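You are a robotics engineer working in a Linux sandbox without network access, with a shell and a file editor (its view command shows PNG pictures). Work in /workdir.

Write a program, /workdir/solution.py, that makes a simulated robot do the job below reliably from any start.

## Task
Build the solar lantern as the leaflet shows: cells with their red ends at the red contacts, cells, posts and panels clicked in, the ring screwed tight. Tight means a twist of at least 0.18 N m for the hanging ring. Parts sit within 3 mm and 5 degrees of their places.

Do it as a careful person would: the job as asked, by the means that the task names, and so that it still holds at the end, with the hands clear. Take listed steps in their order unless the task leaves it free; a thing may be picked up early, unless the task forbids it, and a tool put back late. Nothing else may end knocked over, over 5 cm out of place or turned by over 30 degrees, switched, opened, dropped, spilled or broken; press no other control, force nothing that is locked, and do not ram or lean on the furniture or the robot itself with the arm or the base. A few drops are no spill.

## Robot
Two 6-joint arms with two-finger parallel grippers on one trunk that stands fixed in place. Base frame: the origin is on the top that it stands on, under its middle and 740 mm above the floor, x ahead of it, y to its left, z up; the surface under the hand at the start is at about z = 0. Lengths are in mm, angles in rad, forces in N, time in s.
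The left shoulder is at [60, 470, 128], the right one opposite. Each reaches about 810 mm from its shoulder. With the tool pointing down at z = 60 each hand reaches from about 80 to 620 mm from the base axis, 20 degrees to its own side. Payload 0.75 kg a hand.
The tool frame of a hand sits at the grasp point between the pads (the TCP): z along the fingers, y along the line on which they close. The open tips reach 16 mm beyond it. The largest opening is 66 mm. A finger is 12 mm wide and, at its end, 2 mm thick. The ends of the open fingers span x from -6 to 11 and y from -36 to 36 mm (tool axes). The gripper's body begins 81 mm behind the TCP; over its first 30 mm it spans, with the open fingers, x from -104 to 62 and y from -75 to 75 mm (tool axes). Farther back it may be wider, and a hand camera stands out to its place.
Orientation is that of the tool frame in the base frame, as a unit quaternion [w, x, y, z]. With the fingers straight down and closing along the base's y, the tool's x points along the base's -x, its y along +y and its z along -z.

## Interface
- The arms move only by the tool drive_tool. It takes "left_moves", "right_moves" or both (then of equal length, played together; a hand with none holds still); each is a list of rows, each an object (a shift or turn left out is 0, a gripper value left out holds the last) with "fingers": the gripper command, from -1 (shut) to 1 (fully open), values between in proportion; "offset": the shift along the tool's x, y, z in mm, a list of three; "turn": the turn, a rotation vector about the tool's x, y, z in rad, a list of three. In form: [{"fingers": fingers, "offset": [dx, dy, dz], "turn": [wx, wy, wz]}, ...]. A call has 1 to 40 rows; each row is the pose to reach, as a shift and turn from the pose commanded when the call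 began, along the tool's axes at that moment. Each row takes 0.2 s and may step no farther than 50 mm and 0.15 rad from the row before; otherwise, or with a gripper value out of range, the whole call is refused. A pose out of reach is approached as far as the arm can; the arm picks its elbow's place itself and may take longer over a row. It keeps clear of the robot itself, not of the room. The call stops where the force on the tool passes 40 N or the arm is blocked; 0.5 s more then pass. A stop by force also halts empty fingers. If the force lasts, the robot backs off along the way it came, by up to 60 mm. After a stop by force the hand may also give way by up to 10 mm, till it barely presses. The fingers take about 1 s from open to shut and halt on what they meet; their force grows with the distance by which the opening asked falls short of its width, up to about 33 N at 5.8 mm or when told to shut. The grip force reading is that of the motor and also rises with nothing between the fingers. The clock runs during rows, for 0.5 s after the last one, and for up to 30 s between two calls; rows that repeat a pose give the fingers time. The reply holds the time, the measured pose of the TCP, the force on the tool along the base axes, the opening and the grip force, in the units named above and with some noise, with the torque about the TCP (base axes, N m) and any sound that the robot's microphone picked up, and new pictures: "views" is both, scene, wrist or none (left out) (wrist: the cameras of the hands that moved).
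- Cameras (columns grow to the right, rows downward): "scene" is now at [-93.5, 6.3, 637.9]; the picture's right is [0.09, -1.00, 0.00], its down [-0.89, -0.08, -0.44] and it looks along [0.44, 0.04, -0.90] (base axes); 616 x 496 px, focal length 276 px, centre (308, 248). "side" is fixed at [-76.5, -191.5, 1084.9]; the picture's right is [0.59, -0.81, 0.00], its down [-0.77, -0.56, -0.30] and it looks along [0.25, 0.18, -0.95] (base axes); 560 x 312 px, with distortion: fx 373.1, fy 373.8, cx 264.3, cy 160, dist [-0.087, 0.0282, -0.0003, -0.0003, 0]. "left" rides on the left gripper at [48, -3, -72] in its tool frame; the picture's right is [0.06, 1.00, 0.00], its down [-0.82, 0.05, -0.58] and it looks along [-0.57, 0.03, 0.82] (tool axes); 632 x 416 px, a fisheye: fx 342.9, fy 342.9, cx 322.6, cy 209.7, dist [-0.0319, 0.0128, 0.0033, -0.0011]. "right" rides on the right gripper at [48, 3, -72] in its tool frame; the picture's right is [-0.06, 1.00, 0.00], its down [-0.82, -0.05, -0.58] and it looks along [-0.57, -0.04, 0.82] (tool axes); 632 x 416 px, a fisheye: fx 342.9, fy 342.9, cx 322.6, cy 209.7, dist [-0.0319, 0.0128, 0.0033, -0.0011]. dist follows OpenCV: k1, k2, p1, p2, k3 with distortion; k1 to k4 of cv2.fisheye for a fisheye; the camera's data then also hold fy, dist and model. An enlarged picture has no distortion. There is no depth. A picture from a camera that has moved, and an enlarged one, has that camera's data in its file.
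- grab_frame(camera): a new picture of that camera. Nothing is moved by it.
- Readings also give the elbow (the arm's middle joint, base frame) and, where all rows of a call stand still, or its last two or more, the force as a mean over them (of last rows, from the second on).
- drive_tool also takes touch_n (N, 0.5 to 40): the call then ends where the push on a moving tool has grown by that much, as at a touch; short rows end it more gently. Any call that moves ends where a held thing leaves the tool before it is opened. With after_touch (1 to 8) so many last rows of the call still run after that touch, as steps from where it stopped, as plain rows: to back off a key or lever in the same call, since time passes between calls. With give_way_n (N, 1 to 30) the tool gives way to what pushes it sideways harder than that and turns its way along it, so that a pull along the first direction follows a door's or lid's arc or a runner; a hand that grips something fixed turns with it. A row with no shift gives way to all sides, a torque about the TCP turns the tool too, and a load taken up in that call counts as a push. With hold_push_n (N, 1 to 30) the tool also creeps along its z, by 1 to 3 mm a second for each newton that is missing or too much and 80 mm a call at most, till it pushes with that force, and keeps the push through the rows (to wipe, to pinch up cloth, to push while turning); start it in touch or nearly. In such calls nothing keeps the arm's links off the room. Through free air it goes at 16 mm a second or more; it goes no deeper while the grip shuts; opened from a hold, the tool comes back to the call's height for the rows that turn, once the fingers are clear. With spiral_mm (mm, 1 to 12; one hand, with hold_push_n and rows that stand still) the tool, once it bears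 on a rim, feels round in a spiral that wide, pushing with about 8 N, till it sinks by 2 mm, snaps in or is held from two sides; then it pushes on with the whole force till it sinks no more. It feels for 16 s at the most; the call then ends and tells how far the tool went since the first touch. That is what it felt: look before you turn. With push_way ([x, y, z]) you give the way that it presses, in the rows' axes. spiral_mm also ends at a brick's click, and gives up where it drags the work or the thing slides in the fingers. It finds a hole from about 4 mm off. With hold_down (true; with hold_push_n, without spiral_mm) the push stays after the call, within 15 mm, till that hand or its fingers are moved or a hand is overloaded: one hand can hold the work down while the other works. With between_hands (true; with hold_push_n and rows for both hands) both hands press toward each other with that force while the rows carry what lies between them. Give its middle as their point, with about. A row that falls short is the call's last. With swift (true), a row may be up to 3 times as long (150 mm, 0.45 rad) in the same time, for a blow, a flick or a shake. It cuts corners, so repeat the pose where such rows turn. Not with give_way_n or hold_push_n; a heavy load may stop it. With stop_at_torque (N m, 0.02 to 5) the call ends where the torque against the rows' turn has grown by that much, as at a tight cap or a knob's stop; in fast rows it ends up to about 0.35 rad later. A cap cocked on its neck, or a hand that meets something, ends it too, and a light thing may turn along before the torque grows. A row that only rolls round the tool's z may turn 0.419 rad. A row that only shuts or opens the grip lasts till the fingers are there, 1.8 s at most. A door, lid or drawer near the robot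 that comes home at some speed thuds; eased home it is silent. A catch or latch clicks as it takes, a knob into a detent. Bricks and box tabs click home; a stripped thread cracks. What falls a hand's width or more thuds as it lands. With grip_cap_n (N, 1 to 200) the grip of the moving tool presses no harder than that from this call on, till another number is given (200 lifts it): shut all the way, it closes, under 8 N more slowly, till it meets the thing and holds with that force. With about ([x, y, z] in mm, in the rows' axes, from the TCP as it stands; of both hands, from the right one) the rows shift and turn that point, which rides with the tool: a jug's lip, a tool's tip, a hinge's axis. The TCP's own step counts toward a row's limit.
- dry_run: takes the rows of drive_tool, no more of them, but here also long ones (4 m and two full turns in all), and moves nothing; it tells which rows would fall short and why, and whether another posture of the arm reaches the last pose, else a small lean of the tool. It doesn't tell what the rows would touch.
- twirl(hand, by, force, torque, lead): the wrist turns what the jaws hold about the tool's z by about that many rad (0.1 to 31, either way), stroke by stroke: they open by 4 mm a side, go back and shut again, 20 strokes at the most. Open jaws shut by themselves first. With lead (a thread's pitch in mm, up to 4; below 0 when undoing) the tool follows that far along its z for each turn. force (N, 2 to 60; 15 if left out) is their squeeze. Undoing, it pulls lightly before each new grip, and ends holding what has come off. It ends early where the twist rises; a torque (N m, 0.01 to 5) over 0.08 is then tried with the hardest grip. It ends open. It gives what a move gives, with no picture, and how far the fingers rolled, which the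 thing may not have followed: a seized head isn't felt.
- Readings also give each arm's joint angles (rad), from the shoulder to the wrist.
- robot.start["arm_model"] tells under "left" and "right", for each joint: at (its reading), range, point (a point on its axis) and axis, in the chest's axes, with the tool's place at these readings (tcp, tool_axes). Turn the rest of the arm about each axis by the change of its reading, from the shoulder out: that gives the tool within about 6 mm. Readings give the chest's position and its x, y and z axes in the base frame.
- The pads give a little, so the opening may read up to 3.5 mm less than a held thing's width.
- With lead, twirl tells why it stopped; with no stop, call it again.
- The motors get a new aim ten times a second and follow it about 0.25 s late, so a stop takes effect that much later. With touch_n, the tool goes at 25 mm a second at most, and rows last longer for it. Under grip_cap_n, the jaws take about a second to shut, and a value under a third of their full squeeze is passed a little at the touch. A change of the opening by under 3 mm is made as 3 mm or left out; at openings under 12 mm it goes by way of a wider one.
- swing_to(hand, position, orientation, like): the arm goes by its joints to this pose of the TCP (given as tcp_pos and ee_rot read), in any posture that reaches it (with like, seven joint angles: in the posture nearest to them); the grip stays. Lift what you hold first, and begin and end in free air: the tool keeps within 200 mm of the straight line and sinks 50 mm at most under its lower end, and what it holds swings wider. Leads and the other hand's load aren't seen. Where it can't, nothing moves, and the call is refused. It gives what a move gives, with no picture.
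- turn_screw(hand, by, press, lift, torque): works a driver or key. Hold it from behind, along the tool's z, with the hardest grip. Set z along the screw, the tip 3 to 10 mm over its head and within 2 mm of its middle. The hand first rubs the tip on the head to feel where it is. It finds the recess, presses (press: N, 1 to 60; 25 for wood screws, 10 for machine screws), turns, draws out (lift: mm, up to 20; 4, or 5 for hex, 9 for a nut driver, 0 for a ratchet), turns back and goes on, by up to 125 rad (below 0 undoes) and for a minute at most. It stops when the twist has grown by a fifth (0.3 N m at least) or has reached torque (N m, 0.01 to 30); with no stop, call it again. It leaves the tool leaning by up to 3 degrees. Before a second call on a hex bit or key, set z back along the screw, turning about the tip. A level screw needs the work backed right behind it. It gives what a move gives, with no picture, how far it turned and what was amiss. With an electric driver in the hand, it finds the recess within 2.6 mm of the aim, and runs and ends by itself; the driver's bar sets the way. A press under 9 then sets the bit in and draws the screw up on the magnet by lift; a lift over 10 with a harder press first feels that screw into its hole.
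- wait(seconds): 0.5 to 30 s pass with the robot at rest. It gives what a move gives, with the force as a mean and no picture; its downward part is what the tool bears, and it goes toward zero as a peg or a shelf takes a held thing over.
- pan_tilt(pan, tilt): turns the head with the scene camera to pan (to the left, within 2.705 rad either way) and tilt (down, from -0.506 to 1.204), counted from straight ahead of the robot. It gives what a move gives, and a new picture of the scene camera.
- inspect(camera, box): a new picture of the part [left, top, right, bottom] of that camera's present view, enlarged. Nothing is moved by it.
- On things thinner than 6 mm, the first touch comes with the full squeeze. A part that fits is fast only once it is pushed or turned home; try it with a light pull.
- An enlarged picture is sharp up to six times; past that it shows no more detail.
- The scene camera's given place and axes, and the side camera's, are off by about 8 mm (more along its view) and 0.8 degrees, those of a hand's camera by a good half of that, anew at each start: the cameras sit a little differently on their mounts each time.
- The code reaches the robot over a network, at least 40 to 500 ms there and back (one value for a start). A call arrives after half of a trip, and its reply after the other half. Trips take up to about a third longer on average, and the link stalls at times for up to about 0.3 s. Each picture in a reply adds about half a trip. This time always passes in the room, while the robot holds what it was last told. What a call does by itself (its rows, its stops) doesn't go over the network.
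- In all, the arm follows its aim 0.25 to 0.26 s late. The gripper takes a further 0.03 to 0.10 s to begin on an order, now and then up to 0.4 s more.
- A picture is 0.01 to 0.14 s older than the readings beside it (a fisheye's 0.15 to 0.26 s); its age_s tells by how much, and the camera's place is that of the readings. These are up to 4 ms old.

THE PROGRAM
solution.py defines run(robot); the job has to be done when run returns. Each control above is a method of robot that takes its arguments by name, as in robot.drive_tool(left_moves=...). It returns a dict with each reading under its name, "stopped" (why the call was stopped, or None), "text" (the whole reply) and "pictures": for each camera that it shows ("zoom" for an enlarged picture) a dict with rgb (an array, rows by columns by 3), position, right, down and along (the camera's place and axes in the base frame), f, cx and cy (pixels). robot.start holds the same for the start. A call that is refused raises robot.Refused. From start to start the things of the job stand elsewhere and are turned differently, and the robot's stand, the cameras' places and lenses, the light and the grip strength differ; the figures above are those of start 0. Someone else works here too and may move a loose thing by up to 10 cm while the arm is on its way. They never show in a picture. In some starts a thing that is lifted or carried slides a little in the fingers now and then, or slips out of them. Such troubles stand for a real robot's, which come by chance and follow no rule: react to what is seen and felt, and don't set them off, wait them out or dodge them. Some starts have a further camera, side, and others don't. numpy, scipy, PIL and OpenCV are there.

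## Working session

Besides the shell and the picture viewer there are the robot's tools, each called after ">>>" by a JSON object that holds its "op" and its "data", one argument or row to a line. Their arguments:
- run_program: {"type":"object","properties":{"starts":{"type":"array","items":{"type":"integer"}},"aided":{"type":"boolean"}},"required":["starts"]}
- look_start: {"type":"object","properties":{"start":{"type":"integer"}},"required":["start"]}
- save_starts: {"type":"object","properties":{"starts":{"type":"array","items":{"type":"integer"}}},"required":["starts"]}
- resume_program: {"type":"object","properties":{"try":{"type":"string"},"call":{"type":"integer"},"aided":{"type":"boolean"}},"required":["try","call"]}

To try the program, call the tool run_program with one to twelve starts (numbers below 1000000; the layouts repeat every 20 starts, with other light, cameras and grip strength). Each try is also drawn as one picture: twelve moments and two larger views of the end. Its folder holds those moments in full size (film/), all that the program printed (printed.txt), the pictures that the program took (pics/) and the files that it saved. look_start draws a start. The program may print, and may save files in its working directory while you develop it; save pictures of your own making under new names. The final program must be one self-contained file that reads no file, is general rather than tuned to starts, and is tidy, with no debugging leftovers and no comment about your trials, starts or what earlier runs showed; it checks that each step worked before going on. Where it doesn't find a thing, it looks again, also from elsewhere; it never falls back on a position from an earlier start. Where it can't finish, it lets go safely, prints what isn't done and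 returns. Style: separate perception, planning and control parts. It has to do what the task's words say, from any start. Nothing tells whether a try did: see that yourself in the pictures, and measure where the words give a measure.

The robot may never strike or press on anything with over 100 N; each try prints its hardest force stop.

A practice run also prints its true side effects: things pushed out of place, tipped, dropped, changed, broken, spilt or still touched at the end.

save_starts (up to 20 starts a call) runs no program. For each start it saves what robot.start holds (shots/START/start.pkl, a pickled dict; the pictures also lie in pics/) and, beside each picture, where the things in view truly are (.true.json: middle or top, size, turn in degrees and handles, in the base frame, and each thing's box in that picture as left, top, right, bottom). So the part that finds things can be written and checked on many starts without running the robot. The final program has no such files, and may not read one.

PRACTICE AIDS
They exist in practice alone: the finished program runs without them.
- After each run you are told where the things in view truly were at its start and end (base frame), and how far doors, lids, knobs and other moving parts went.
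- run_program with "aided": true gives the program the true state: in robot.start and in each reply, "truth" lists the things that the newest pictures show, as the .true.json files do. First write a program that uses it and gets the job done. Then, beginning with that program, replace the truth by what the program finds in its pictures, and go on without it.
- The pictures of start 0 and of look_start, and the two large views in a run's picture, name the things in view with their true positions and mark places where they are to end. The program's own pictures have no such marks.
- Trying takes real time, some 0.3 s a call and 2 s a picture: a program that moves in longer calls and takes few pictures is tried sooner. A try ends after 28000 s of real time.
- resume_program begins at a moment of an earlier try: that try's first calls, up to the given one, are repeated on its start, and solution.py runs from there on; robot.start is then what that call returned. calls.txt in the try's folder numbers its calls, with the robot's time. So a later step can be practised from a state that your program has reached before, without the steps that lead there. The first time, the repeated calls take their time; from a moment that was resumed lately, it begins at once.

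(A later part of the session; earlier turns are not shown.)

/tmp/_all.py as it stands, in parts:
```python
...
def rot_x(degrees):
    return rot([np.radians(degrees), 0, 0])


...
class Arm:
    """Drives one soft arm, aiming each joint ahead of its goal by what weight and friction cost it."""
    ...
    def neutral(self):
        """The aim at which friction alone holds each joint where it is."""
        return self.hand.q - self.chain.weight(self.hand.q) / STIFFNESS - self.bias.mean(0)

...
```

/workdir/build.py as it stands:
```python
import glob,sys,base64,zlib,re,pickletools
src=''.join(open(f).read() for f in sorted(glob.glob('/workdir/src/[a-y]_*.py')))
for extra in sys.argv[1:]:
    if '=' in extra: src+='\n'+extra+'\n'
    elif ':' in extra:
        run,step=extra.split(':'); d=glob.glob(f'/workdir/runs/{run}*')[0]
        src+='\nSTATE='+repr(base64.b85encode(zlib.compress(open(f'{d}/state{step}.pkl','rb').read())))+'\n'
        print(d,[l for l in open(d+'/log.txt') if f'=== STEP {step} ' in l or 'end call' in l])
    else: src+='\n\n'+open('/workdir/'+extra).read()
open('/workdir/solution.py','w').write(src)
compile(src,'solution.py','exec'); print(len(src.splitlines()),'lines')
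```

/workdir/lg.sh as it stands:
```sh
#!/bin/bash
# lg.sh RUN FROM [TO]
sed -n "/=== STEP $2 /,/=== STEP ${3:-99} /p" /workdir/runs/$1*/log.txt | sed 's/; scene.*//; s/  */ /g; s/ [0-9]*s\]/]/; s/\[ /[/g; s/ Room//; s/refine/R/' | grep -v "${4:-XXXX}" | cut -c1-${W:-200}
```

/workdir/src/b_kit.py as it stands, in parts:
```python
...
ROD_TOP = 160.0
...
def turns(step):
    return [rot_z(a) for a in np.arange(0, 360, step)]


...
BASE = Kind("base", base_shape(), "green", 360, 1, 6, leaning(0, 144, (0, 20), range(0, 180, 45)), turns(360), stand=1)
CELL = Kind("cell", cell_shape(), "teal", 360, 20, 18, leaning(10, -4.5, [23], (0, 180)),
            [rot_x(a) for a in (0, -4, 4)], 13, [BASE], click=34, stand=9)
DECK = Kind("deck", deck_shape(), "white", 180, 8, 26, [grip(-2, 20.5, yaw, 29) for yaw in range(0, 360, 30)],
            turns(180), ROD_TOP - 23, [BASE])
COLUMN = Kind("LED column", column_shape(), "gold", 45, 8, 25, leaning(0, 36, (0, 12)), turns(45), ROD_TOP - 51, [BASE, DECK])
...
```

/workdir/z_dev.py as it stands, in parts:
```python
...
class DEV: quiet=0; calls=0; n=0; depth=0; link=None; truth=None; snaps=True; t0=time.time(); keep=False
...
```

```bash
cd /workdir && W=190 ./lg.sh 026_start10 10 11 'withdraw\|recover\|XX\|travel\|install\|fetch\|> take\|> grasp\|> check\|> locate' | head -100
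```

```text
[734] === STEP 10 call 734 real 857 setbacks 0
[738] track wide pane [220] close 0.92/322 wide 0.90/318 -3.9 6.9 0.6 |2.8 1.5 -1.0
[740] < slide (218.2,358.2,113.8 y90.2 l165.4) miss [-0.36 -0.83 -0.59][-0.09 -0.01 0.18] F[1.2 -2.7 2. ] w14.8
[741] < slide (217.7,353.2,94.4 y90.2 l165.4) miss [-0.8 -0.72 0.32][-0.01 0.25 -0.35] F[0.1 1.3 3.5] w14.8
[743] < slide (216.4,352.4,118.0 y89.9 l165.2) miss [-1.53 0.99 -1.94][0.19 0.22 0.16] F[0.2 0. -5.7] w1.8
[745] track wide pane [221] close 0.74/163 wide 0.74/164 0.4 0.1 -0.8 |0.6 2.8 -0.5
[745] > insert left (0.0,-36.0,39.0 y0.0 l0.0)
[748] track wide pane [222] close 0.67/146 wide 0.64/136 -0.6 0.0 -0.1 |-0.6 -1.9 0.4
[751] R [223, 224] deck 0.88/305, post 0.91/122, post 0.93/63, post 0.00/0, post 0.92/434, wide pane 0.64/172 ; base 1.0 0.6 -0.8 |0.4 -0.0 0.1
[752] < slide (168.6,14.1,210.3 y128.1 l166.6) miss [1.79 0.33 -0.72][-0.05 0.09 -0.13] F[-2.4 9.4 -4.2] w1.8 load(0.8,-33.9,126.3 y179.9 l0.1)
[753] < slide (168.6,14.1,210.3 y128.1 l166.6) miss [0.32 -0.47 2.39][-0. 0.03 -0.08] F[0.4 5.1 -3.8] w1.8 load(0.6,-35.4,129.4 y179.9 l0.0)
[754] < slide (168.6,14.1,210.3 y128.1 l166.6) miss [0.12 -0.17 1.38][-0.07 0.03 -0.04] F[0.9 -6.2 0.7] w1.8 load(0.3,-35.5,128.4 y180.0 l0.1)
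[757] R [225, 226] deck 0.82/338, post 0.92/126, post 0.94/68, post 0.91/20, post 0.91/149 ; base -0.2 -0.7 -0.1 |0.2 -0.1 -0.1
[758] < trim (168.2,14.1,208.1 y128.0 l166.6) 0.57 point miss [0.03 -0.16 3.66] F[-0.7 2.5 -3. ] w1.8 load(0.2,-35.7,127.7 y180.0 l0.1)
[759] < dip 8.66 F[-1.5 5.6 -1.3] w1.8 load(0.3,-35.5,117.9 y-180.0 l1.3)
[760] < slide (168.2,14.1,173.1 y128.0 l166.6) miss [0.21 -0.29 -0.01][0.09 0.08 -0.15] F[0.9 -11.3 2.3] w1.8 load(0.2,-35.9,89.0 y179.9 l0.1)
[761] CALL drive_tool None ['heard: pop']
[761] < slide (168.2,14.1,143.1 y128.0 l166.6) miss [0.42 -0.69 -0.19][0.12 -0.25 0.12] F[0.2 -1.2 2.9] w1.8 load(0.9,-35.6,58.8 y-179.9 l0.3)
[762] < slide (168.2,14.1,127.1 y128.0 l166.6) miss [0.56 -0.32 0. ][-0.14 0.13 0.41] F[-0.7 -1.4 2.2] w1.8 load(0.6,-35.9,43.0 y-179.6 l0.2)
[765] R [227, 228] deck 0.75/258, post 0.81/408, post 0.82/73, post 0.00/0, post 0.82/72 ; base 0.2 0.0 -0.0 |0.2 0.0 -0.1
[766] < relax F[-1.2 4.2 -2.2] w1.8 load(0.2,-35.4,42.6 y-179.5 l0.1)
[766] < insert (-0.0,-36.0,39.0 y-180.0 l0.0) 
[766] > fasten left (-0.0,-36.0,39.0 y-180.0 l0.0)
[766] > let_go left base (-0.0,-36.0,39.0 y-180.0 l0.0)
[768] < slide (163.7,20.7,165.7 y128.4 l166.3) miss [-0.5 -0.12 0.13][0.26 0.11 -0.06] F[-0.3 -0.3 -4.9] w10.9
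[772] R [229, 230] deck 0.83/413, wide pane 0.47/64, wide pane 0.90/125, post 0.89/441, post 0.85/334, post 0.00/0, post 0.84/312 ; base -0.2 0.9 -0.1 |0.4 0.1 -0.2
[772] track wide pane [231] close 0.87/171 wide 0.62/191 -0.4 -0.4 -0.7 |0.2 -0.9 0.1
[772] ! check_seat the wide pane is not in its seat
[772] === STEP 10r1 call 772
[773] > find_lantern
[774] track base [232] close 0.89/690 wide 0.89/688 -1.0 -0.3 -0.4 |-0.3 -0.1 -0.1
[774] > survey
[777] found 7 of 7 [233, 234, 235] solar panel(14.3,-190.0,16.3 y-90.5 l3.6); narrow pane(283.5,231.8,7.9 y-89.6 l3.0); narrow pane(222.0,232.2,7.8 y-89.5 l2.0); solar panel(13.6,-306.1,16.4
[777] === STEP 10 call 777 real 914 setbacks 1
[781] track wide pane [236] close 0.58/126 wide 0.70/243 WIDE 25.9 2.5 18.7 |-0.0 -6.8 1.9
[781] ! locate the wide pane is not where it was seen
[781] ! grasp the wide pane is not where it was seen
[781] ! take the wide pane is not where it was seen
[781] === STEP 10r2 call 781
[783] < slide (157.2,27.9,198.1 y127.7 l166.0) miss [0.08 0.12 -1.44][0.11 -0.08 -0.11] F[0.9 -1.5 -3.5] w65.8
[784] > find_lantern
[785] track base [237] close 0.89/670 wide 0.89/665 0.1 -0.1 -0.3 |-0.1 -0.0 -0.0
[785] > survey
[788] found 7 of 7 [238, 239, 240] solar panel(14.3,-190.0,16.3 y-90.5 l3.5); narrow pane(283.5,231.8,7.9 y-89.6 l3.0); narrow pane(222.0,232.1,7.8 y-89.5 l2.0); solar panel(13.6,-306.2,16.4
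[788] === STEP 10 call 788 real 935 setbacks 2
[792] track wide pane [241] close 0.98/241 wide 0.90/193 0.5 0.5 1.3 |-0.1 0.2 0.8
[794] < slide (165.2,18.1,146.1 y128.4 l165.8) miss [1.21 -0.44 0.19][-0.03 -0.06 -0.42] F[0.8 -0.8 3.2] w14.6
[795] < slide (168.3,14.3,126.7 y128.4 l165.8) miss [1.44 -0.19 2.66][-0.42 -0.04 0.08] F[-0.8 1.4 5.7] w14.3
[796] < slide (168.3,14.3,126.7 y128.4 l165.8) miss [0.17 -0.18 -0.67][0.08 -0.04 -0.06] F[-0.1 5.3 0.3] w14.6
[798] < slide (167.8,14.3,150.2 y128.4 l166.2) miss [0.06 -0.48 -0.09][0.21 -0.05 0.15] F[-0.3 -1.6 -5.1] w1.8 load(0.2,-36.3,64.1 y-178.8 l1.4)
[799] < slide (167.9,13.8,220.1 y128.5 l166.3) miss [-0.47 0.23 0.94][-0.14 0.11 -0.11] F[-0.4 0.5 -5.7] w1.8 load(-0.2,-36.8,135.0 y-179.0 l1.3)
[801] track wide pane [242] close 0.61/132 wide 0.73/124 0.7 0.2 -0.0 |-0.0 -1.1 0.1
[801] > insert left (0.0,-36.0,39.0 y0.0 l0.0)
[804] track wide pane [243] close 0.65/136 wide 0.59/119 -0.1 -0.0 -0.1 |-0.0 -0.2 0.0
[807] R [244, 245] deck 0.82/346, post 0.92/126, post 0.93/104, post 1.00/18, post 0.83/258, wide pane 0.63/157 ; base 0.9 0.0 -1.0 |0.0 0.0 0.2
[808] < slide (169.3,14.6,211.1 y128.2 l167.7) miss [-0.19 -0.3 -1.79][0.09 0.41 0.17] F[-2.8 10. -4.1] w1.8 load(-0.4,-36.7,125.1 y-179.8 l0.4)
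[809] < slide (169.3,14.6,211.1 y128.2 l167.7) miss [1.13 -0.19 0.95][-0.15 -0.15 0.12] F[2.2 -7.8 0.4] w1.8 load(1.1,-35.1,128.0 y-179.9 l0.2)
[810] < slide (169.3,14.6,211.1 y128.2 l167.7) miss [-0.16 -0.7 0.84][-0.31 0.05 0.11] F[1.3 -5.8 3.8] w1.8 load(0.8,-36.8,127.9 y-179.9 l0.3)
[813] R [246, 247] deck 0.82/344, post 0.90/122, post 0.94/85, post 0.96/25, post 0.91/158 ; base 0.3 -0.3 -0.8 |0.0 0.0 -0.0
[813] ! insert the lantern is not where it was seen
[813] === STEP 10r3 call 813
[813] > find_lantern
[814] track base [248] close 0.89/487 wide 0.90/489 -1.0 -0.1 -0.2 |-0.0 -0.0 -0.2
[814] === STEP 10 call 814 real 963 setbacks 3
[814] > insert left (0.0,-36.0,39.0 y0.0 l0.0)
[815] < slide (169.0,14.0,221.9 y128.4 l167.5) miss [0.26 -0.59 -1.08][0.21 -0.03 -0.22] F[-1.8 9. -3.7] w1.8 load(2.2,-36.8,135.8 y-179.9 l0.0)
[818] track wide pane [249] close 0.61/128 wide 0.60/114 0.0 0.0 -0.0 |0.1 0.1 -0.1
[821] R [250, 251] deck 0.83/350, post 0.90/123, post 0.92/106, post 0.97/31, post 0.88/177, wide pane 0.60/152 ; base 1.1 0.2 -1.0 |0.0 0.0 0.1
[822] < slide (169.4,14.5,210.7 y128.2 l168.4) miss [0.78 0.2 -1.35][0.05 0.08 0.21] F[-1.1 -1.2 2.5] w1.8 load(0.2,-35.2,125.6 y-179.8 l0.1)
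[823] < slide (169.4,14.5,210.7 y128.2 l168.4) miss [0.39 0.91 0.64][0.1 -0.08 -0.04] F[1. -3.6 -3.1] w1.8 load(-0.6,-34.9,127.6 y180.0 l0.1)
[824] < slide (169.4,14.5,210.7 y128.2 l168.4) miss [0.29 -0. -0.17][-0.07 0.06 0.22] F[0.6 1.7 1.9] w1.8 load(0.2,-35.8,126.8 y-179.8 l0.1)
[827] R [252, 253] deck 0.82/343, post 0.88/122, post 0.93/87, post 0.96/25, post 0.93/160 ; base -0.1 -0.2 -0.9 |-0.0 0.0 0.0
[830] < trim (169.2,14.5,207.8 y128.2 l168.4) 0.78 point miss [-0.02 -0.18 1.86] F[-1.1 5.7 -3. ] w1.8 load(0.1,-36.2,125.9 y-179.8 l0.1)
[833] R [254, 255] deck 0.83/344, post 0.88/123, post 0.92/87, post 0.87/21, post 0.94/150 ; base 0.1 0.3 -0.8 |0.0 -0.0 0.0
[843] < trim (169.5,14.6,207.9 y128.2 l168.4) 0.95 point miss [0.11 -0.81 2.72] F[0.1 -1. -0.4] w1.8 load(0.7,-36.4,126.7 y-179.8 l0.2)
[846] R [256, 257] deck 0.82/341, post 0.92/129, post 0.93/92, post 0.93/25, post 0.92/156 ; base 0.1 0.1 -0.8 |0.0 0.0 0.0
[856] < trim (169.6,14.6,207.9 y128.2 l168.4) 0.32 point miss [-0.02 -0.9 2.98] F[0.4 -0.5 -0.7] w1.8 load(0.7,-36.5,127.0 y-179.9 l0.2)
[857] < dip 7.98 F[-1.4 7.9 -2.7] w1.8 load(1.0,-35.8,116.6 y-180.0 l1.0)
[858] < slide (169.6,14.6,172.9 y128.2 l168.4) miss [0.41 -0.54 2.45][-0.27 -0.07 0.2 ] F[2.8 -10.1 1.3] w1.8 load(1.1,-36.1,91.5 y-179.8 l0.3)
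[859] < slide (169.6,14.6,142.9 y128.2 l168.4) miss [0.05 -0.68 1.63][-0.58 -0.04 -0.09] F[1.1 -2.3 4.3] w1.8 load(1.3,-36.9,60.7 y179.9 l0.6)
[860] CALL drive_tool None ['heard: pop']
[860] < slide (169.6,14.6,126.9 y128.2 l168.4) miss [0.14 -0.49 -0.13][-0.35 -0.09 0.1 ] F[-0.2 -0.1 3.8] w1.8 load(1.0,-36.4,42.9 y-179.9 l0.4)
[863] R [258, 259] deck 0.75/268, post 0.83/423, post 0.78/77, post 0.00/0, post 0.69/56 ; base -0.8 -0.8 0.7 |-0.0 0.0 -0.2
[864] < relax F[0.9 -0.1 -1. ] w1.8 load(2.2,-35.2,41.4 y-179.8 l0.4)
[864] < insert (-0.0,-36.0,39.0 y-180.0 l0.0) 
[864] > fasten left (-0.0,-36.0,39.0 y-180.0 l0.0)
[864] > let_go left base (-0.0,-36.0,39.0 y-180.0 l0.0)
[866] < slide (165.6,21.1,166.4 y128.1 l167.9) miss [0.42 -0.99 0.21][-0.29 -0.06 -0.01] F[0.7 0.1 -4.5] w10.9
[870] R [260, 261] deck 0.84/421, wide pane 0.51/72, wide pane 0.70/161, post 0.72/280, post 0.81/316, post 0.00/0, post 0.83/172 ; base 0.2 0.3 -0.3 |0.1 0.1 0.0
[870] > secure wide pane
[870] > push post
[873] < slide (148.8,39.2,145.4 y101.7 l180.0) miss [-0.04 0.66 -0.23][0.22 -0.19 -0.15] F[0.3 -1.5 2.9] w0.0
[874] < slide (148.8,39.2,138.4 y101.7 l180.0) miss [0.47 -0.65 2.92][-0.11 -0.26 -0.09] F[1.1 -3.8 8.9] w0.0
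[874] > press_home left 22 5
[875] < press int64 F[0.6 -1.3 11.7] w0.0
[876] < press int64 F[0.4 0. 12.8] w0.0
[877] CALL drive_tool None ['heard: snap']
[877] < press int64 F[0.9 -3.3 17.3] w0.0
[878] < relax F[-0.1 1.8 -1.5] w0.0
[879] < slide (149.3,39.9,165.1 y101.6 l179.6) miss [-0.22 0.05 0.41][0.14 -0.1 0.02] F[-0.6 -0.5 -4.8] w0.0
```

```bash
cd /workdir && W=190 ./lg.sh 026_start10 12 13 'withdraw\|recover\|XX\|travel\|install\|fetch\|> take\|> grasp\|> check\|> locate' | head -64
```

```text
[927] === STEP 12 call 927 real 1071 setbacks 0
[931] track narrow pane [273] close 0.97/321 wide 0.99/328 -2.2 5.0 -0.2 |2.5 0.4 -0.7
[933] < slide (218.7,226.4,109.4 y89.8 l178.8) miss [-1.24 0.68 -2.48][-0.13 -0.18 0.06] F[-0.3 -2.1 3.2] w15.3
[934] < slide (218.4,226.7,89.4 y89.8 l178.8) miss [0.03 0.97 -1.27][-0.12 -0.18 0.19] F[-0.3 -1.4 4.6] w15.3
[935] < slide (218.4,226.7,89.4 y89.8 l178.8) miss [-0.76 -0.23 -1.48][0.32 0.29 -0.07] F[-1.4 4.8 -0.4] w15.3
[936] < slide (218.4,226.7,89.4 y89.8 l178.8) miss [0.81 0.46 0.73][-0.15 -0.14 0.11] F[3.5 -6.7 0. ] w15.3
[938] < slide (218.8,227.9,115.2 y89.9 l179.1) miss [-1.07 0.81 0.35][-0.15 -0.09 -0.03] F[-0.2 0.2 -5.9] w1.8
[940] track narrow pane [274] close 0.65/160 wide 0.44/132 -0.5 0.2 -0.2 |0.0 -0.3 0.1
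[940] > insert left (-46.0,0.0,39.0 y90.0 l0.0)
[943] track narrow pane [275] close 0.51/121 wide 0.41/111 -0.0 -0.0 -0.4 |-0.1 -0.3 0.1
[946] R [276, 277] deck 0.79/301, post 0.85/180, post 0.79/266, post 0.00/0, post 0.92/124, narrow pane 0.51/149 ; base -0.4 -0.8 -0.0 |0.3 -0.0 -0.2
[947] < slide (174.6,62.0,209.8 y37.8 l179.2) miss [0.32 0.08 0.64][-0.06 0.08 -0.02] F[0.5 -1.3 2.8] w1.8 load(-45.8,0.6,127.6 y90.0 l0.1)
[950] R [278, 279] deck 0.78/304, post 0.83/165, post 0.84/269, post 0.00/0, post 0.91/121 ; base 0.1 0.2 0.2 |0.4 -0.1 0.1
[950] < trim (174.6,62.0,206.9 y37.8 l179.1) 0.00 point miss [-0.02 0.15 3.18] F[1.2 -0.9 2. ] w1.8 load(-46.0,0.6,127.2 y89.9 l0.2)
[951] < dip 8.18 F[-0.9 4. -1.4] w1.8 load(-46.2,0.3,119.5 y89.9 l1.1)
[952] < slide (174.6,62.0,171.9 y37.8 l179.1) miss [-0.68 -0.38 0.77][0.01 -0.11 -0.08] F[2.9 -9.6 2.4] w1.8 load(-45.9,-0.3,89.8 y89.9 l0.1)
[953] < slide (174.6,62.0,141.9 y37.8 l179.1) miss [0.05 0.06 -0.7 ][0.07 0.1 -0.02] F[0.4 -1.2 2.5] w1.8 load(-46.2,0.1,58.3 y90.0 l0.1)
[954] < slide (174.6,62.0,125.9 y37.8 l179.1) miss [-0.22 -0.06 0.61][0.12 0.12 0.07] F[0. 0.3 2.2] w1.8 load(-46.3,-0.2,43.6 y90.1 l0.2)
[957] R [280, 281] deck 0.76/389, post 0.83/105, post 0.73/327, post 0.00/0, post 0.88/80 ; base 0.3 -0.2 0.2 |0.4 -0.1 0.3
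[958] < relax F[-0.8 0.9 -2.9] w1.8 load(-46.7,0.4,43.0 y89.9 l0.3)
[958] < insert (-46.0,0.0,39.0 y90.0 l0.0) 
[958] > fasten left (-46.0,0.0,39.0 y90.0 l0.0)
[958] > let_go left base (-46.0,0.0,39.0 y90.0 l0.0)
[960] < slide (174.1,61.8,166.1 y38.0 l178.9) miss [0.15 -0.24 1.7 ][0.01 -0.02 0.1 ] F[0.6 -0.1 -4. ] w10.9
[964] R [282, 283] deck 0.77/290, post 0.76/189, post 0.70/124, post 0.82/204, post 0.95/53, narrow pane 0.60/59, narrow pane 0.58/132 ; base -0.2 0.2 -0.0 |0.4 -0.0 -0.1
[964] track narrow pane [284] close 0.63/99 wide 0.70/154 WIDE 4.8 0.7 26.2 |-0.9 3.9 0.6
[964] ! check_seat the narrow pane is not in its seat
[964] === STEP 12r1 call 964
[966] < slide (173.6,60.5,199.2 y38.2 l179.2) miss [-0.21 0.21 1.39][-0.14 0.08 -0.11] F[0.2 0.7 -4.9] w33.8
[967] > find_lantern
[968] track base [285] close 0.86/683 wide 0.87/686 -0.4 0.9 -0.3 |-0.4 0.0 -0.1
[968] > survey
[971] found 5 of 5 [286, 287, 288] solar panel(14.3,-190.0,16.3 y-90.5 l3.6); solar panel(13.6,-306.1,16.4 y-90.1 l3.3); ring(66.8,-329.0,8.0 y-90.4 l0.6); seal(121.6,-329.0,7.9 y-0.5 l0.3);
[971] === STEP 12 call 971 real 1118 setbacks 1
[975] track narrow pane [289] close 0.53/171 wide 0.57/180 -0.1 1.9 -0.1 |0.2 -0.3 2.7
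[977] < slide (180.1,70.8,167.9 y40.9 l176.7) miss [-0.49 0.21 -0.37][0.2 -0.16 -0.14] F[0.8 -0.6 3.2] w15.1
[978] < slide (179.3,69.9,148.0 y40.9 l176.7) miss [0.96 -0.02 0.2 ][0.21 -0.18 0.02] F[0.8 -1.2 3.3] w15.1
[979] ! grasp the grip missed the narrow pane
[979] ! take the grip missed the narrow pane
[979] === STEP 12r2 call 979
[981] < slide (180.4,71.9,176.2 y40.6 l176.9) miss [0.12 0.18 -1.05][0.06 0.19 0.28] F[0.3 -0.7 -4.4] w6.0
[982] > find_lantern
[983] track base [290] close 0.85/674 wide 0.86/676 0.1 0.0 -0.4 |-0.1 0.0 -0.0
[983] > survey
[986] found 5 of 5 [291, 292, 293] solar panel(14.3,-190.0,16.3 y-90.5 l3.5); solar panel(13.6,-306.1,16.4 y-90.1 l3.3); ring(66.8,-329.0,8.0 y-90.5 l0.7); seal(121.6,-329.0,7.9 y-0.5 l0.3);
[986] === STEP 12 call 986 real 1137 setbacks 2
[990] track narrow pane [294] close 0.45/152 wide 0.48/138 1.4 0.1 -0.2 |-0.1 -0.2 0.3
[992] < slide (180.5,71.7,167.7 y41.2 l176.9) miss [-0.17 -1.58 0.91][-0.29 -0.06 -0.26] F[1.5 -1.2 4. ] w15.3
[993] < slide (179.9,70.8,147.7 y41.2 l176.9) miss [0.28 0.17 0.89][-0.16 -0.04 0.24] F[1.4 -0.6 3.8] w15.3
[994] ! grasp the grip missed the narrow pane
[994] ! take the grip missed the narrow pane
[994] === STEP 12r3 call 994
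[996] < slide (180.4,72.6,176.9 y41.5 l177.0) miss [-0.23 -0.49 -1.05][0.13 -0.04 -0.14] F[-0.4 -0.6 -5.3] w6.0
[997] > find_lantern
[998] track base [295] close 0.87/679 wide 0.87/677 0.0 0.1 -0.3 |-0.0 0.0 0.0
[998] > survey
[1001] found 5 of 5 [296, 297, 298] solar panel(14.3,-190.0,16.3 y-90.5 l3.6); solar panel(13.6,-306.2,16.4 y-90.1 l3.3); ring(66.8,-329.0,8.0 y-90.5 l0.6); seal(121.6,-329.0,7.9 y-0.5 l0.3)
[1001] === STEP 12 call 1001 real 1156 setbacks 3
[1005] track narrow pane [299] close 0.43/149 wide 0.43/105 3.7 0.8 -0.2 |0.1 0.2 0.5
[1005] ! locate the narrow pane is not where it was seen
[1005] ! grasp the narrow pane is not where it was seen
[1005] ! take the narrow pane is not where it was seen
[1005] === STEP 12r4 call 1005
[1006] > find_lantern
```

```bash
cd /workdir && W=190 ./lg.sh 026_start0 16 17 'withdraw\|recover\|XX\|install\|fetch\|> take\|> grasp\|> check\|> locate' | head -44
```

```text
[1645] === STEP 16 call 1645 real 1858 setbacks 0
[1646] CALL drive_tool None ["left hand out of reach, approached as far as the arm can: row 22 (row 22: the arm would meet the robot's body; short by 4.0 mm and 0.0 rad)"]
[1646] < travel (18.2,-142.9,77.8 y88.5 l158.9) miss [-3.19 -0.94 5.63][-0.39 0.08 -0.45] F[-0.3 -2. 4.2] w32.9
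[1649] track solar panel [387] close 1.00/278 wide 0.82/240 -2.4 -0.7 0.4 |2.3 -0.9 0.1
[1651] < slide (21.7,-154.9,55.7 y89.4 l160.0) miss [-1.22 0.17 3.33][-0.04 -0.05 -0.1 ] F[0.3 6.7 -0.4] w38.0
[1652] < slide (22.1,-161.7,36.9 y89.4 l160.0) miss [-0.95 -1.08 2.94][-0.36 0.23 -0. ] F[0.9 9.6 0.9] w38.0
[1653] < slide (22.1,-161.7,36.9 y89.4 l160.0) miss [-0.77 0.84 -0.64][0.16 0.19 -0.01] F[0.7 5.7 1.2] w38.0
[1654] < slide (22.1,-161.7,36.9 y89.4 l160.0) miss [-0.48 0.44 -1.34][0.27 0.18 -0.01] F[0.9 13.5 -1.2] w38.0
[1656] < slide (21.7,-162.1,61.6 y89.4 l160.1) miss [-0.03 0.23 1.79][0.23 0.05 0.17] F[-0.9 -1.2 -4.7] w24.8
[1658] track solar panel [388] close 0.99/314 wide 0.99/314 0.4 0.2 0.0 |0.7 0.4 -0.6
[1658] > insert left (0.0,31.0,128.8 y0.0 l0.0)
[1658] ! insert the solar panel can't be fitted as it is held
[1658] === STEP 16r1 call 1658
[1658] > find_lantern
[1659] track deck [389] close 0.67/403 wide 0.67/401 0.1 0.3 -0.0 |0.0 -0.0 -0.1
[1659] === STEP 16 call 1659 real 1873 setbacks 1
[1659] > insert left (0.0,31.0,128.8 y0.0 l0.0)
[1659] ! insert the solar panel can't be fitted as it is held
[1659] === STEP 16r2 call 1659
[1659] > find_lantern
[1660] track deck [390] close 0.66/398 wide 0.66/398 0.0 0.0 -0.0 |0.0 -0.0 -0.0
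[1660] === STEP 16 call 1660 real 1878 setbacks 2
[1660] > insert left (0.0,31.0,128.8 y0.0 l0.0)
[1660] ! insert the solar panel can't be fitted as it is held
[1660] === STEP 16r3 call 1660
[1660] > put_away left
[1660] > carry left (90.0,60.0,0.0 y90.4 l0.0)
[1662] < travel (89.4,93.8,28.8 y89.7 l159.8) miss [0.46 -2.31 4.71][-0.01 -0.08 -0.06] F[-0.8 -1.2 2.9] w24.8 load(-64.4,-91.9,14.3 y165.1 l0.2)
[1662] > set_down left (90.0,60.0,0.0 y90.4 l0.0)
[1663] < slide (89.4,93.8,21.8 y89.7 l159.8) miss [0.74 -1.47 3.22][-0.18 -0.14 -0.02] F[1.1 -2. 3.8] w24.8 load(-65.1,-91.4,5.9 y165.1 l0.3)
[1664] < slide (89.4,93.8,15.8 y89.7 l159.8) miss [0.97 -1.94 3.62][-0.35 -0.19 0.01] F[0.9 -1. 7. ] w24.8 load(-64.5,-91.3,0.4 y165.1 l0.5)
[1665] < relax F[-0.5 -2.5 -3.3] w24.8 load(-65.4,-91.6,0.3 y165.1 l0.2)
[1665] > let_go left None (90.5,58.7,0.0 y90.3 l0.0)
[1667] < slide (89.4,106.2,57.2 y89.6 l159.7) miss [-0.22 -0.28 3.15][-0.1 -0.16 -0.05] F[0.5 -5.7 -3. ] w28.9
[1669] < travel (340.0,423.0,240.0 y170.5 l180.0) miss [1.43 1.61 1.61][0.32 0.12 0.09] F[-0.9 -0.7 -5. ] w50.8
[1669] > find_lantern
[1670] track deck [391] close 0.79/478 wide 0.79/478 0.1 0.2 -0.1 |0.1 -0.0 -0.2
[1670] > survey
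[1673] found 2 of 2 [392, 393, 394] solar panel(21.6,-308.9,16.2 y-89.9 l3.2); solar panel(86.9,57.9,15.6 y-89.7 l2.1)
[1673] === STEP 16 call 1673 real 1902 setbacks 3
[1674] < travel (88.9,104.9,79.2 y90.7 l169.5) miss [0.47 -0.28 2.17][0.11 -0.03 0.12] F[1. -1.4 2.9] w50.8
[1677] track solar panel [395] close 0.28/80 wide 1.00/276 WIDE 1.3 -4.5 -15.2 |-2.0 -0.7 0.2
[1677] ! locate the solar panel is not where it was seen
[1677] ! grasp the solar panel is not where it was seen
```

View /workdir/runs/026_start0/film.png

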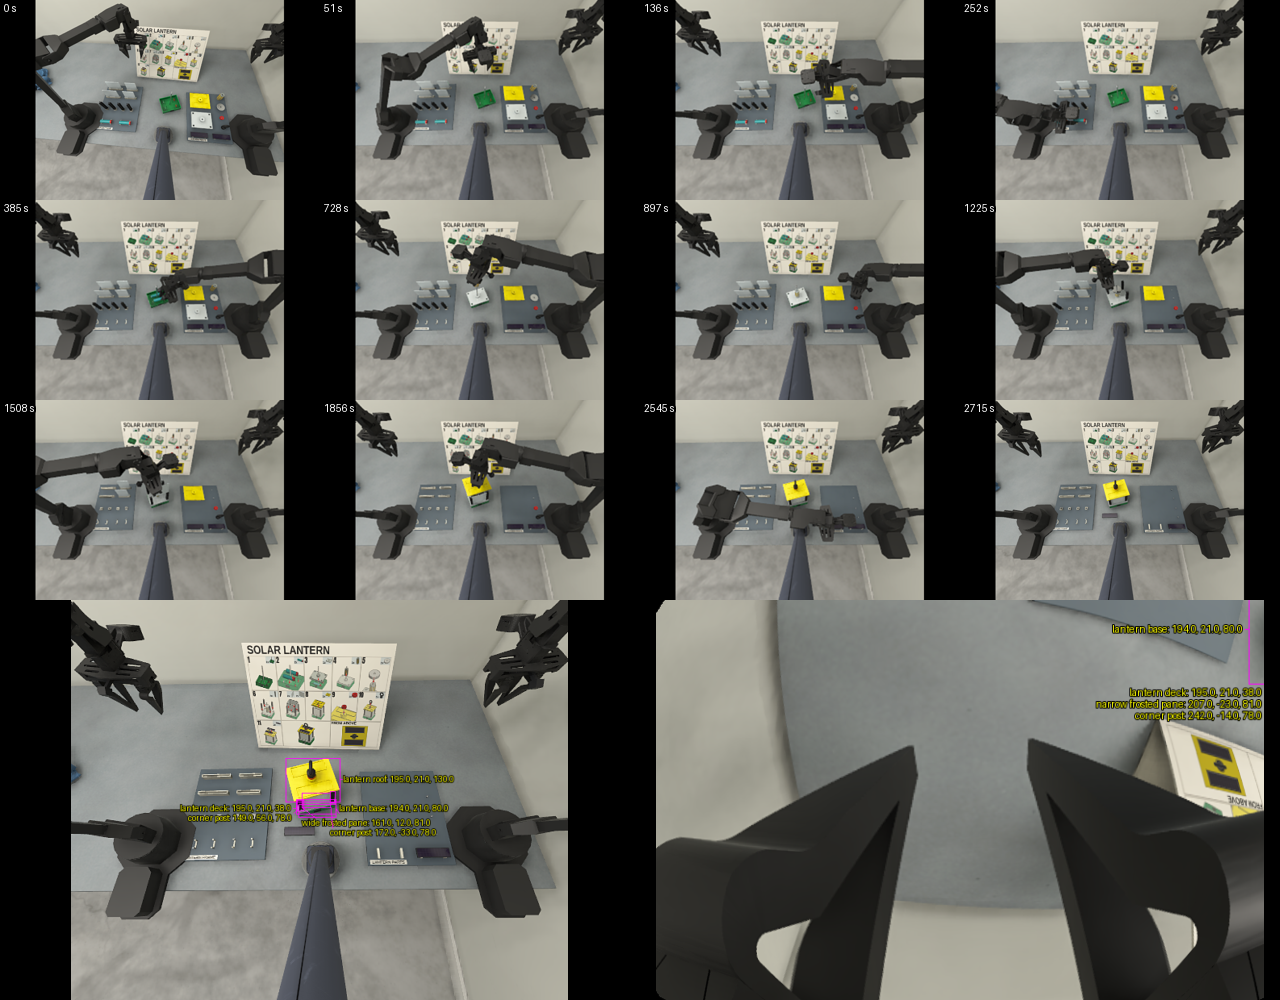

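```bash
cd /workdir && cat >> z_dev.py <<'EOF'
_nudge=Arm.nudge
def nudge(s,step):
    q0,a0=s.hand.q,s.aim; _nudge(s,step)
    with open('nudges.txt','a') as f: print(DEV.calls,s.hand.side[0],'want',(step*1e3).round(1),'got',((s.hand.q-q0)*1e3).round(1),'aim-q0',((s.aim-q0)*1e3).round(1),'neutral-q',((s.neutral()-s.hand.q)*1e3).round(1),file=f)
Arm.nudge=nudge
EOF
python3 - <<'EOF'
p='/workdir/src/b_kit.py'; s=open(p).read()
s=s.replace("[rot_x(a) for a in (0, -4, 4)], 13, [BASE]","[rot_x(a) for a in (0, -4, 4)], 14, [BASE]")
s=s.replace("turns(180), ROD_TOP - 23, [BASE])","turns(180), ROD_TOP - 27, [BASE])")
open(p,'w').write(s)
EOF
python3 build.py z_dev.py x_job.py STOP=4 026_start0:3
```

```text
/workdir/runs/026_start0 ['[310 547s] === STEP 3 call 310 real 350 setbacks 0\n', '[436 710s] === STEP 3 call 436 real 446 setbacks 1\n', '[494 780s] === STEP 3 call 494 real 510 setbacks 2\n', '[1715 2714s] end call 1715 real 1979\n']
2319 lines
```

>>> {"op": "resume_program", "data": {
  "try": "026_start0",
  "call": 310,
  "aided": true
}}

```text
start 0: the program ran to its end; ended at 648 s after 70 calls; force stops 0; side effects: none; picture: runs/027_start0/film.png
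truly, at the start (base frame, mm): lantern base middle [192.0, -27.0, 80.0], turned -71.0 degrees; lantern deck middle [105.0, -210.0, 22.0], turned -90.0 degrees; led column middle [255.0, -330.0, 36.0], turned -90.0 degrees; mirror cone middle [195.0, -330.0, 15.0], turned -90.0 degrees; wide frosted pane middle [213.0, 332.0, 50.0], turned -89.0 degrees; narrow frosted pane middle [214.0, 222.0, 50.0], turned -89.0 degrees; wide frosted pane middle [273.0, 333.0, 50.0], turned -89.0 degrees; narrow frosted pane middle [274.0, 223.0, 50.0], turned -89.0 degrees; lantern roof middle [230.0, -210.0, 20.0], turned -90.0 degrees; red seal middle [130.0, -330.0, 12.0], turned -90.0 degrees; lantern cell middle [52.0, 330.0, 20.0], turned -89.0 degrees; lantern cell middle [53.0, 220.0, 20.0], turned -89.0 degrees; corner post middle [131.0, 351.0, 55.0], turned -89.0 degrees; corner post middle [132.0, 301.0, 55.0], turned -89.0 degrees; corner post middle [133.0, 251.0, 55.0], turned -89.0 degrees; corner post middle [133.0, 201.0, 55.0], turned -89.0 degrees
truly, at the end (base frame, mm): lantern base middle [198.0, 15.0, 80.0], turned -70.0 degrees; lantern deck middle [199.0, 16.0, 38.0], turned -70.0 degrees; led column middle [199.0, 15.0, 80.0], turned 64.0 degrees; mirror cone middle [195.0, -330.0, 15.0], turned -90.0 degrees; wide frosted pane middle [213.0, 332.0, 50.0], turned -89.0 degrees; narrow frosted pane middle [214.0, 222.0, 50.0], turned -89.0 degrees; wide frosted pane middle [273.0, 333.0, 50.0], turned -89.0 degrees; narrow frosted pane middle [274.0, 223.0, 50.0], turned -89.0 degrees; lantern roof middle [230.0, -210.0, 20.0], turned -90.0 degrees; red seal middle [130.0, -330.0, 12.0], turned -90.0 degrees; lantern cell middle [179.0, 9.0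, 15.0], turned -70.0 degrees; lantern cell middle [219.0, 23.0, 15.0], turned -70.0 degrees; corner post middle [131.0, 351.0, 55.0], turned -89.0 degrees; corner post middle [132.0, 301.0, 55.0], turned -89.0 degrees; corner post middle [133.0, 251.0, 55.0], turned -89.0 degrees; corner post middle [133.0, 201.0, 55.0], turned -89.0 degrees
done 4 unheard 0
```

```bash
cd /workdir && W=190 ./lg.sh 027_start0 3 4 'withdraw\|recover\|XX\|install\|fetch\|> take\|> grasp\|> check\|> locate' | sed -n '8,30p'; sed 's/  */ /g' runs/027_start0/nudges.txt | cut -c1-190
```

```text
[322] track LED column [2] close 0.88/539 wide 0.88/538 0.7 -0.0 -1.2 |-0.2 0.1 -0.6
[322] > insert right (0.0,0.0,51.0 y0.0 l0.0)
[323] < travel (198.8,13.1,224.5 y-115.8 l167.9) miss [0.69 0.22 0.53][-0.21 -0.03 0.02] F[-4.4 -12.1 -5.7] w22.0 load(0.3,0.6,170.5 y-45.0 l0.2)
[325] track LED column [3] close 0.84/524 wide 0.85/526 -0.4 -0.0 0.2 |0.0 0.7 0.2
[328] R [4, 5] deck 0.99/430, base 0.77/357, LED column 0.87/429 ; base -0.6 0.8 -1.0 |-0.1 -0.0 0.1
[329] < slide (199.1,13.3,216.0 y-115.9 l167.0) miss [-0.57 0.49 0.6 ][0.06 0.09 -0.24] F[5.1 12.6 3.1] w22.0 load(-0.7,-0.5,163.6 y-45.2 l0.1)
[332] R [6, 7] deck 0.99/435, base 0.80/374 ; base 0.5 -0.3 -0.3 |0.0 -0.0 -0.0
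[342] < trim (198.8,12.7,213.7 y-115.9 l167.0) 1.73 point miss [0.89 0.47 3.68] F[-0.3 0.8 -0.6] w22.0 load(-0.1,1.0,163.7 y-45.1 l0.3)
[345] R [8, 9] deck 0.99/432, base 0.78/366 ; base -0.2 -0.1 -0.2 |-0.0 -0.0 0.0
[355] < trim (198.8,12.8,213.8 y-115.9 l167.0) 0.71 point miss [0.48 -0.01 4.16] F[-0.2 -2.2 -1. ] w22.0 load(0.2,0.4,164.2 y-45.1 l0.2)
[358] R [10, 11] deck 0.99/431, base 0.77/352 ; base -0.1 -0.1 -0.3 |-0.0 0.0 0.0
[368] < trim (198.7,12.8,213.8 y-115.9 l167.0) 0.60 point miss [0.79 0.15 4.79] F[-0.3 -1. -0.6] w22.0 load(0.1,0.7,164.8 y-45.2 l0.3)
[369] < dip 9.79 F[-2. -6. -2.2] w22.0 load(-1.4,1.2,156.3 y-45.1 l0.8)
[370] < slide (198.7,12.8,101.8 y-115.9 l167.0) miss [0.39 1.09 2.78][0.21 0.1 -0.06] F[-1.1 2.4 7.2] w22.0 load(-1.1,0.7,50.8 y-45.1 l0.2)
[373] R [12, 13] deck 0.94/677, base 0.72/297 ; base -0.5 0.3 -0.1 |0.0 0.1 0.0
[374] < relax F[-0.3 -4.2 -2.9] w22.0 load(-0.2,0.7,50.5 y-45.4 l0.2)
[374] < insert (0.0,0.0,51.0 y-45.0 l0.0) 
[374] > fasten right (0.0,0.0,51.0 y-45.0 l0.0)
[374] > let_go right base (0.0,0.0,51.0 y-45.0 l0.0)
[376] < slide (195.0,5.5,143.6 y-116.0 l166.7) miss [-1.98 1.72 1.7 ][0.5 0.09 0.17] F[0.6 0.5 -4.3] w27.0
[380] R [14, 15] deck 0.92/743, base 0.52/306, LED column 0.86/297 ; base 0.4 0.0 -0.2 |-0.0 -0.0 -0.0
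[380] > secure LED column
[380] clicks 2
333 r want [ 0. 0. 0. -3.1 3.6 -0. ] got [ 0.6 -0.9 0.7 -7.1 2.1 0.6] aim-q0 [ 1.8 -23.4 -8.8 -5.3 0.9 2.1] neutral-q [ 1.8 -23.4 -8.8 -1.4 -4.8 2.2]
334 r want [ 0. 0. 0. 2.8 0. -0. ] got [-0. 0. -0.4 0. 0.4 -0. ] aim-q0 [ 1.2 -22.5 -9.5 2.3 -4.8 1.6] neutral-q [ 1.8 -23.4 -8.8 -1.4 -4.8 2.2]
335 r want [ 0. 0. 0. 2.8 0. -0. ] got [ 0. -1.6 2.3 -0. -2.8 0. ] aim-q0 [ 1.2 -22.5 -9.1 2.3 -5.2 1.6] neutral-q [ 1.8 -23.4 -8.8 -1.4 -4.9 2.2]
336 r want [ 0. 0. 0. 2.8 0. -0. ] got [ 0.1 0.4 -1. -0. 0.6 0.1] aim-q0 [ 1.2 -21. -11.5 2.2 -2.4 1.5] neutral-q [ 1.8 -23.4 -8.8 -1.4 -4.9 2.2]
337 r want [ 0. 0. 0. 2.7 1.7 -0. ] got [-0. -0.3 0. 0. -1.8 -0. ] aim-q0 [ 1.2 -21.4 -10.5 2.1 -1. 1.5] neutral-q [ 1.8 -23.4 -8.8 -1.4 -4.9 2.2]
338 r want [ 0. 0. 0. 2.8 3.4 -0. ] got [0. 0. 0. 0. 0. 0.] aim-q0 [ 1.2 -21.1 -10.5 2.2 0.7 1.5] neutral-q [ 1.8 -23.4 -8.8 -1.4 -4.9 2.2]
339 r want [ 0. 0. 0. 2.8 3.4 -0. ] got [ 0.2 -0.1 0.2 -0. -0.1 0.2] aim-q0 [ 1.2 -21.1 -10.5 2.2 0.7 1.5] neutral-q [ 1.8 -23.4 -8.8 -1.4 -4.9 2.2]
340 r want [ 0. 0. 0. 2.4 3.3 -0. ] got [-0.4 0.2 -0.7 0.1 0.5 -0.4] aim-q0 [ 1. -21. -10.7 1.8 0.6 1.3] neutral-q [ 1.8 -23.4 -8.8 -1.4 -4.9 2.2]
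341 r want [ 0. 0. 0. 3.2 3.6 -0. ] got [-0. -0.8 1.4 -0. -1.6 0. ] aim-q0 [ 1.4 -21.3 -10. 2.6 0.8 1.7] neutral-q [ 1.8 -23.4 -8.8 -1.4 -4.9 2.2]
342 r want [ 0. 0. 0. 3.1 3.8 -0. ] got [-0.2 -0. 0. 0.5 -0. -2.2] aim-q0 [ 1.4 -20.5 -11.4 2.6 1. 1.7] neutral-q [ 1.8 -23.4 -8.8 -1.4 -4.9 2.2]
346 r want [ 0. 0. 0. 3.2 3.2 -0. ] got [-0. 0.1 -0.8 0. 0.7 -0. ] aim-q0 [ 1.4 -20.4 -11.2 2.7 0.4 3.7] neutral-q [ 1.8 -23.4 -8.8 -1.4 -4.9 2.2]
347 r want [ 0. 0. 0. 3.2 3.2 -0. ] got [ 0.3 0.3 -0.4 -0.1 0.2 0.3] aim-q0 [ 1.4 -20.5 -10.4 2.7 0.5 3.7] neutral-q [ 1.8 -23.4 -8.8 -1.4 -4.9 2.2]
348 r want [ 0. 0. 0. 2.8 3.5 -0. ] got [-0. 0. -0.4 0. 0.4 -0. ] aim-q0 [ 1.1 -20.7 -10. 2.2 0.8 3.5] neutral-q [ 1.8 -23.4 -8.8 -1.4 -4.9 2.2]
349 r want [ 0. 0. 0. 2.8 3.6 -0. ] got [-0. 0. -0.4 0. 0.4 -0. ] aim-q0 [ 1.1 -20.8 -9.6 2.2 0.8 3.5] neutral-q [ 1.8 -23.4 -8.8 -1.4 -4.9 2.2]
350 r want [ 0. 0. 0. 2.8 3.6 -0. ] got [ 0.1 0.8 -1.2 -0. 0.4 0.1] aim-q0 [ 1.1 -20.8 -9.2 2.2 0.8 3.5] neutral-q [ 1.8 -23.4 -8.8 -1.4 -4.9 2.2]
351 r want [ 0. 0. 0. 2.6 4.4 -0. ] got [-0.1 -2. 3.3 0. -3.3 -0. ] aim-q0 [ 1. -21.6 -8. 2. 1.6 3.4] neutral-q [ 1.8 -23.3 -8.8 -1.4 -4.9 2.2]
352 r want [ 0. 0. 0. 2.6 4.4 -0. ] got [ 0.1 -1.4 2.3 -0. 0.1 0.1] aim-q0 [ 1.1 -19.6 -11.4 2.1 1.6 3.4] neutral-q [ 1.8 -23.3 -8.8 -1.4 -4.9 2.2]
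353 r want [ 0. 0. 0. 2.4 0. -0. ] got [-0.9 0.5 -1.3 2.2 -0.2 -0.9] aim-q0 [ 0.9 -18.2 -13.7 1.8 -4.9 3.2] neutral-q [ 1.8 -23.3 -8.8 -1.4 -4.9 2.2]
354 r want [ 0. 0. 0. 0. 3.5 -0. ] got [-0.1 0.9 -1.7 0. 0.8 -0.1] aim-q0 [ 1.8 -18.7 -12.3 -1.4 0.8 4.2] neutral-q [ 1.8 -23.3 -8.8 -1.4 -4.9 2.2]
355 r want [ 0. 0. 0. 0. 4.4 -0. ] got [ 0.1 0.2 -0.4 -0. 3.2 0.1] aim-q0 [ 1.9 -19.7 -10.6 -1.4 1.7 4.3] neutral-q [ 1.8 -23.3 -8.8 -1.4 -4.9 2.2]
359 r want [ 0. 0. 0. 2.3 1.7 -0. ] got [-0. -1.5 2. 0. -2.4 0. ] aim-q0 [ 1.8 -19.9 -9.8 1.8 -1.1 4.1] neutral-q [ 1.8 -23.3 -8.8 -1.4 -4.9 2.2]
360 r want [ 0. 0. 0. 2.3 2.2 -0. ] got [ 0.1 0.4 -0.6 -0. 0.2 0.1] aim-q0 [ 1.8 -18.4 -11.7 1.7 -0.6 4.1] neutral-q [ 1.8 -23.3 -8.8 -1.4 -4.9 2.2]
361 r want [ 0. 0. 0. 2.2 2.6 -0. ] got [-0. 0. -0.4 0. 0.4 -0. ] aim-q0 [ 1.7 -18.8 -11.1 1.6 -0.2 4.1] neutral-q [ 1.8 -23.3 -8.8 -1.4 -4.9 2.2]
362 r want [ 0. 0. 0. 2.2 2.6 -0. ] got [ 0.9 0. -0.4 -2.2 0.3 0.9] aim-q0 [ 1.7 -18.8 -10.8 1.6 -0.2 4.1] neutral-q [ 1.8 -23.3 -8.8 -1.4 -4.9 2.2]
363 r want [ 0. 0. 0. 2.6 2.7 -0. ] got [0. 0. 0. 0. 0. 0.] aim-q0 [ 0.9 -18.8 -10.4 2.1 -0.1 3.2] neutral-q [ 1.8 -23.3 -8.8 -1.4 -4.9 2.2]
364 r want [ 0. 0. 0. 2.6 2.7 -0. ] got [-0.3 -0.3 0.4 0.1 -0.1 -0.3] aim-q0 [ 0.9 -18.8 -10.4 2.1 -0.1 3.2] neutral-q [ 1.8 -23.3 -8.8 -1.4 -4.9 2.2]
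365 r want [ 0. 0. 0. 3.1 2.4 -0. ] got [ 0.1 0.4 -0.6 -0. 0.2 0.1] aim-q0 [ 1.1 -18.5 -10.8 2.6 -0.4 3.5] neutral-q [ 1.8 -23.3 -8.8 -1.4 -4.9 2.2]
366 r want [ 0. 0. 0. 3. 2.8 -0. ] got [-0. 0. -0.4 0. 0.4 -0. ] aim-q0 [ 1.1 -18.9 -10.2 2.5 0. 3.4] neutral-q [ 1.8 -23.3 -8.8 -1.4 -4.9 2.2]
367 r want [ 0. 0. 0. 3. 2.8 -0. ] got [0. 0. 0. 0. 0. 0.] aim-q0 [ 1.1 -19. -9.8 2.5 0. 3.4] neutral-q [ 1.8 -23.3 -8.8 -1.4 -4.9 2.2]
368 r want [ 0. 0. 0. 3. 2.8 -0. ] got [0. 0. 0. 0. 0. 0.] aim-q0 [ 1.1 -19. -9.8 2.5 0. 3.4] neutral-q [ 1.8 -23.3 -8.8 -1.4 -4.9 2.2]
369 r want [ 0. 19.4 0. 0. 0. 0. ] got [-0.1 18.7 -2.6 2. -1.2 -0.2] aim-q0 [ 1.1 8.4 -9.8 -1.4 -4.9 3.4] neutral-q [ 1.8 -23.6 -8.8 -1.4 -4.7 2.2]
```

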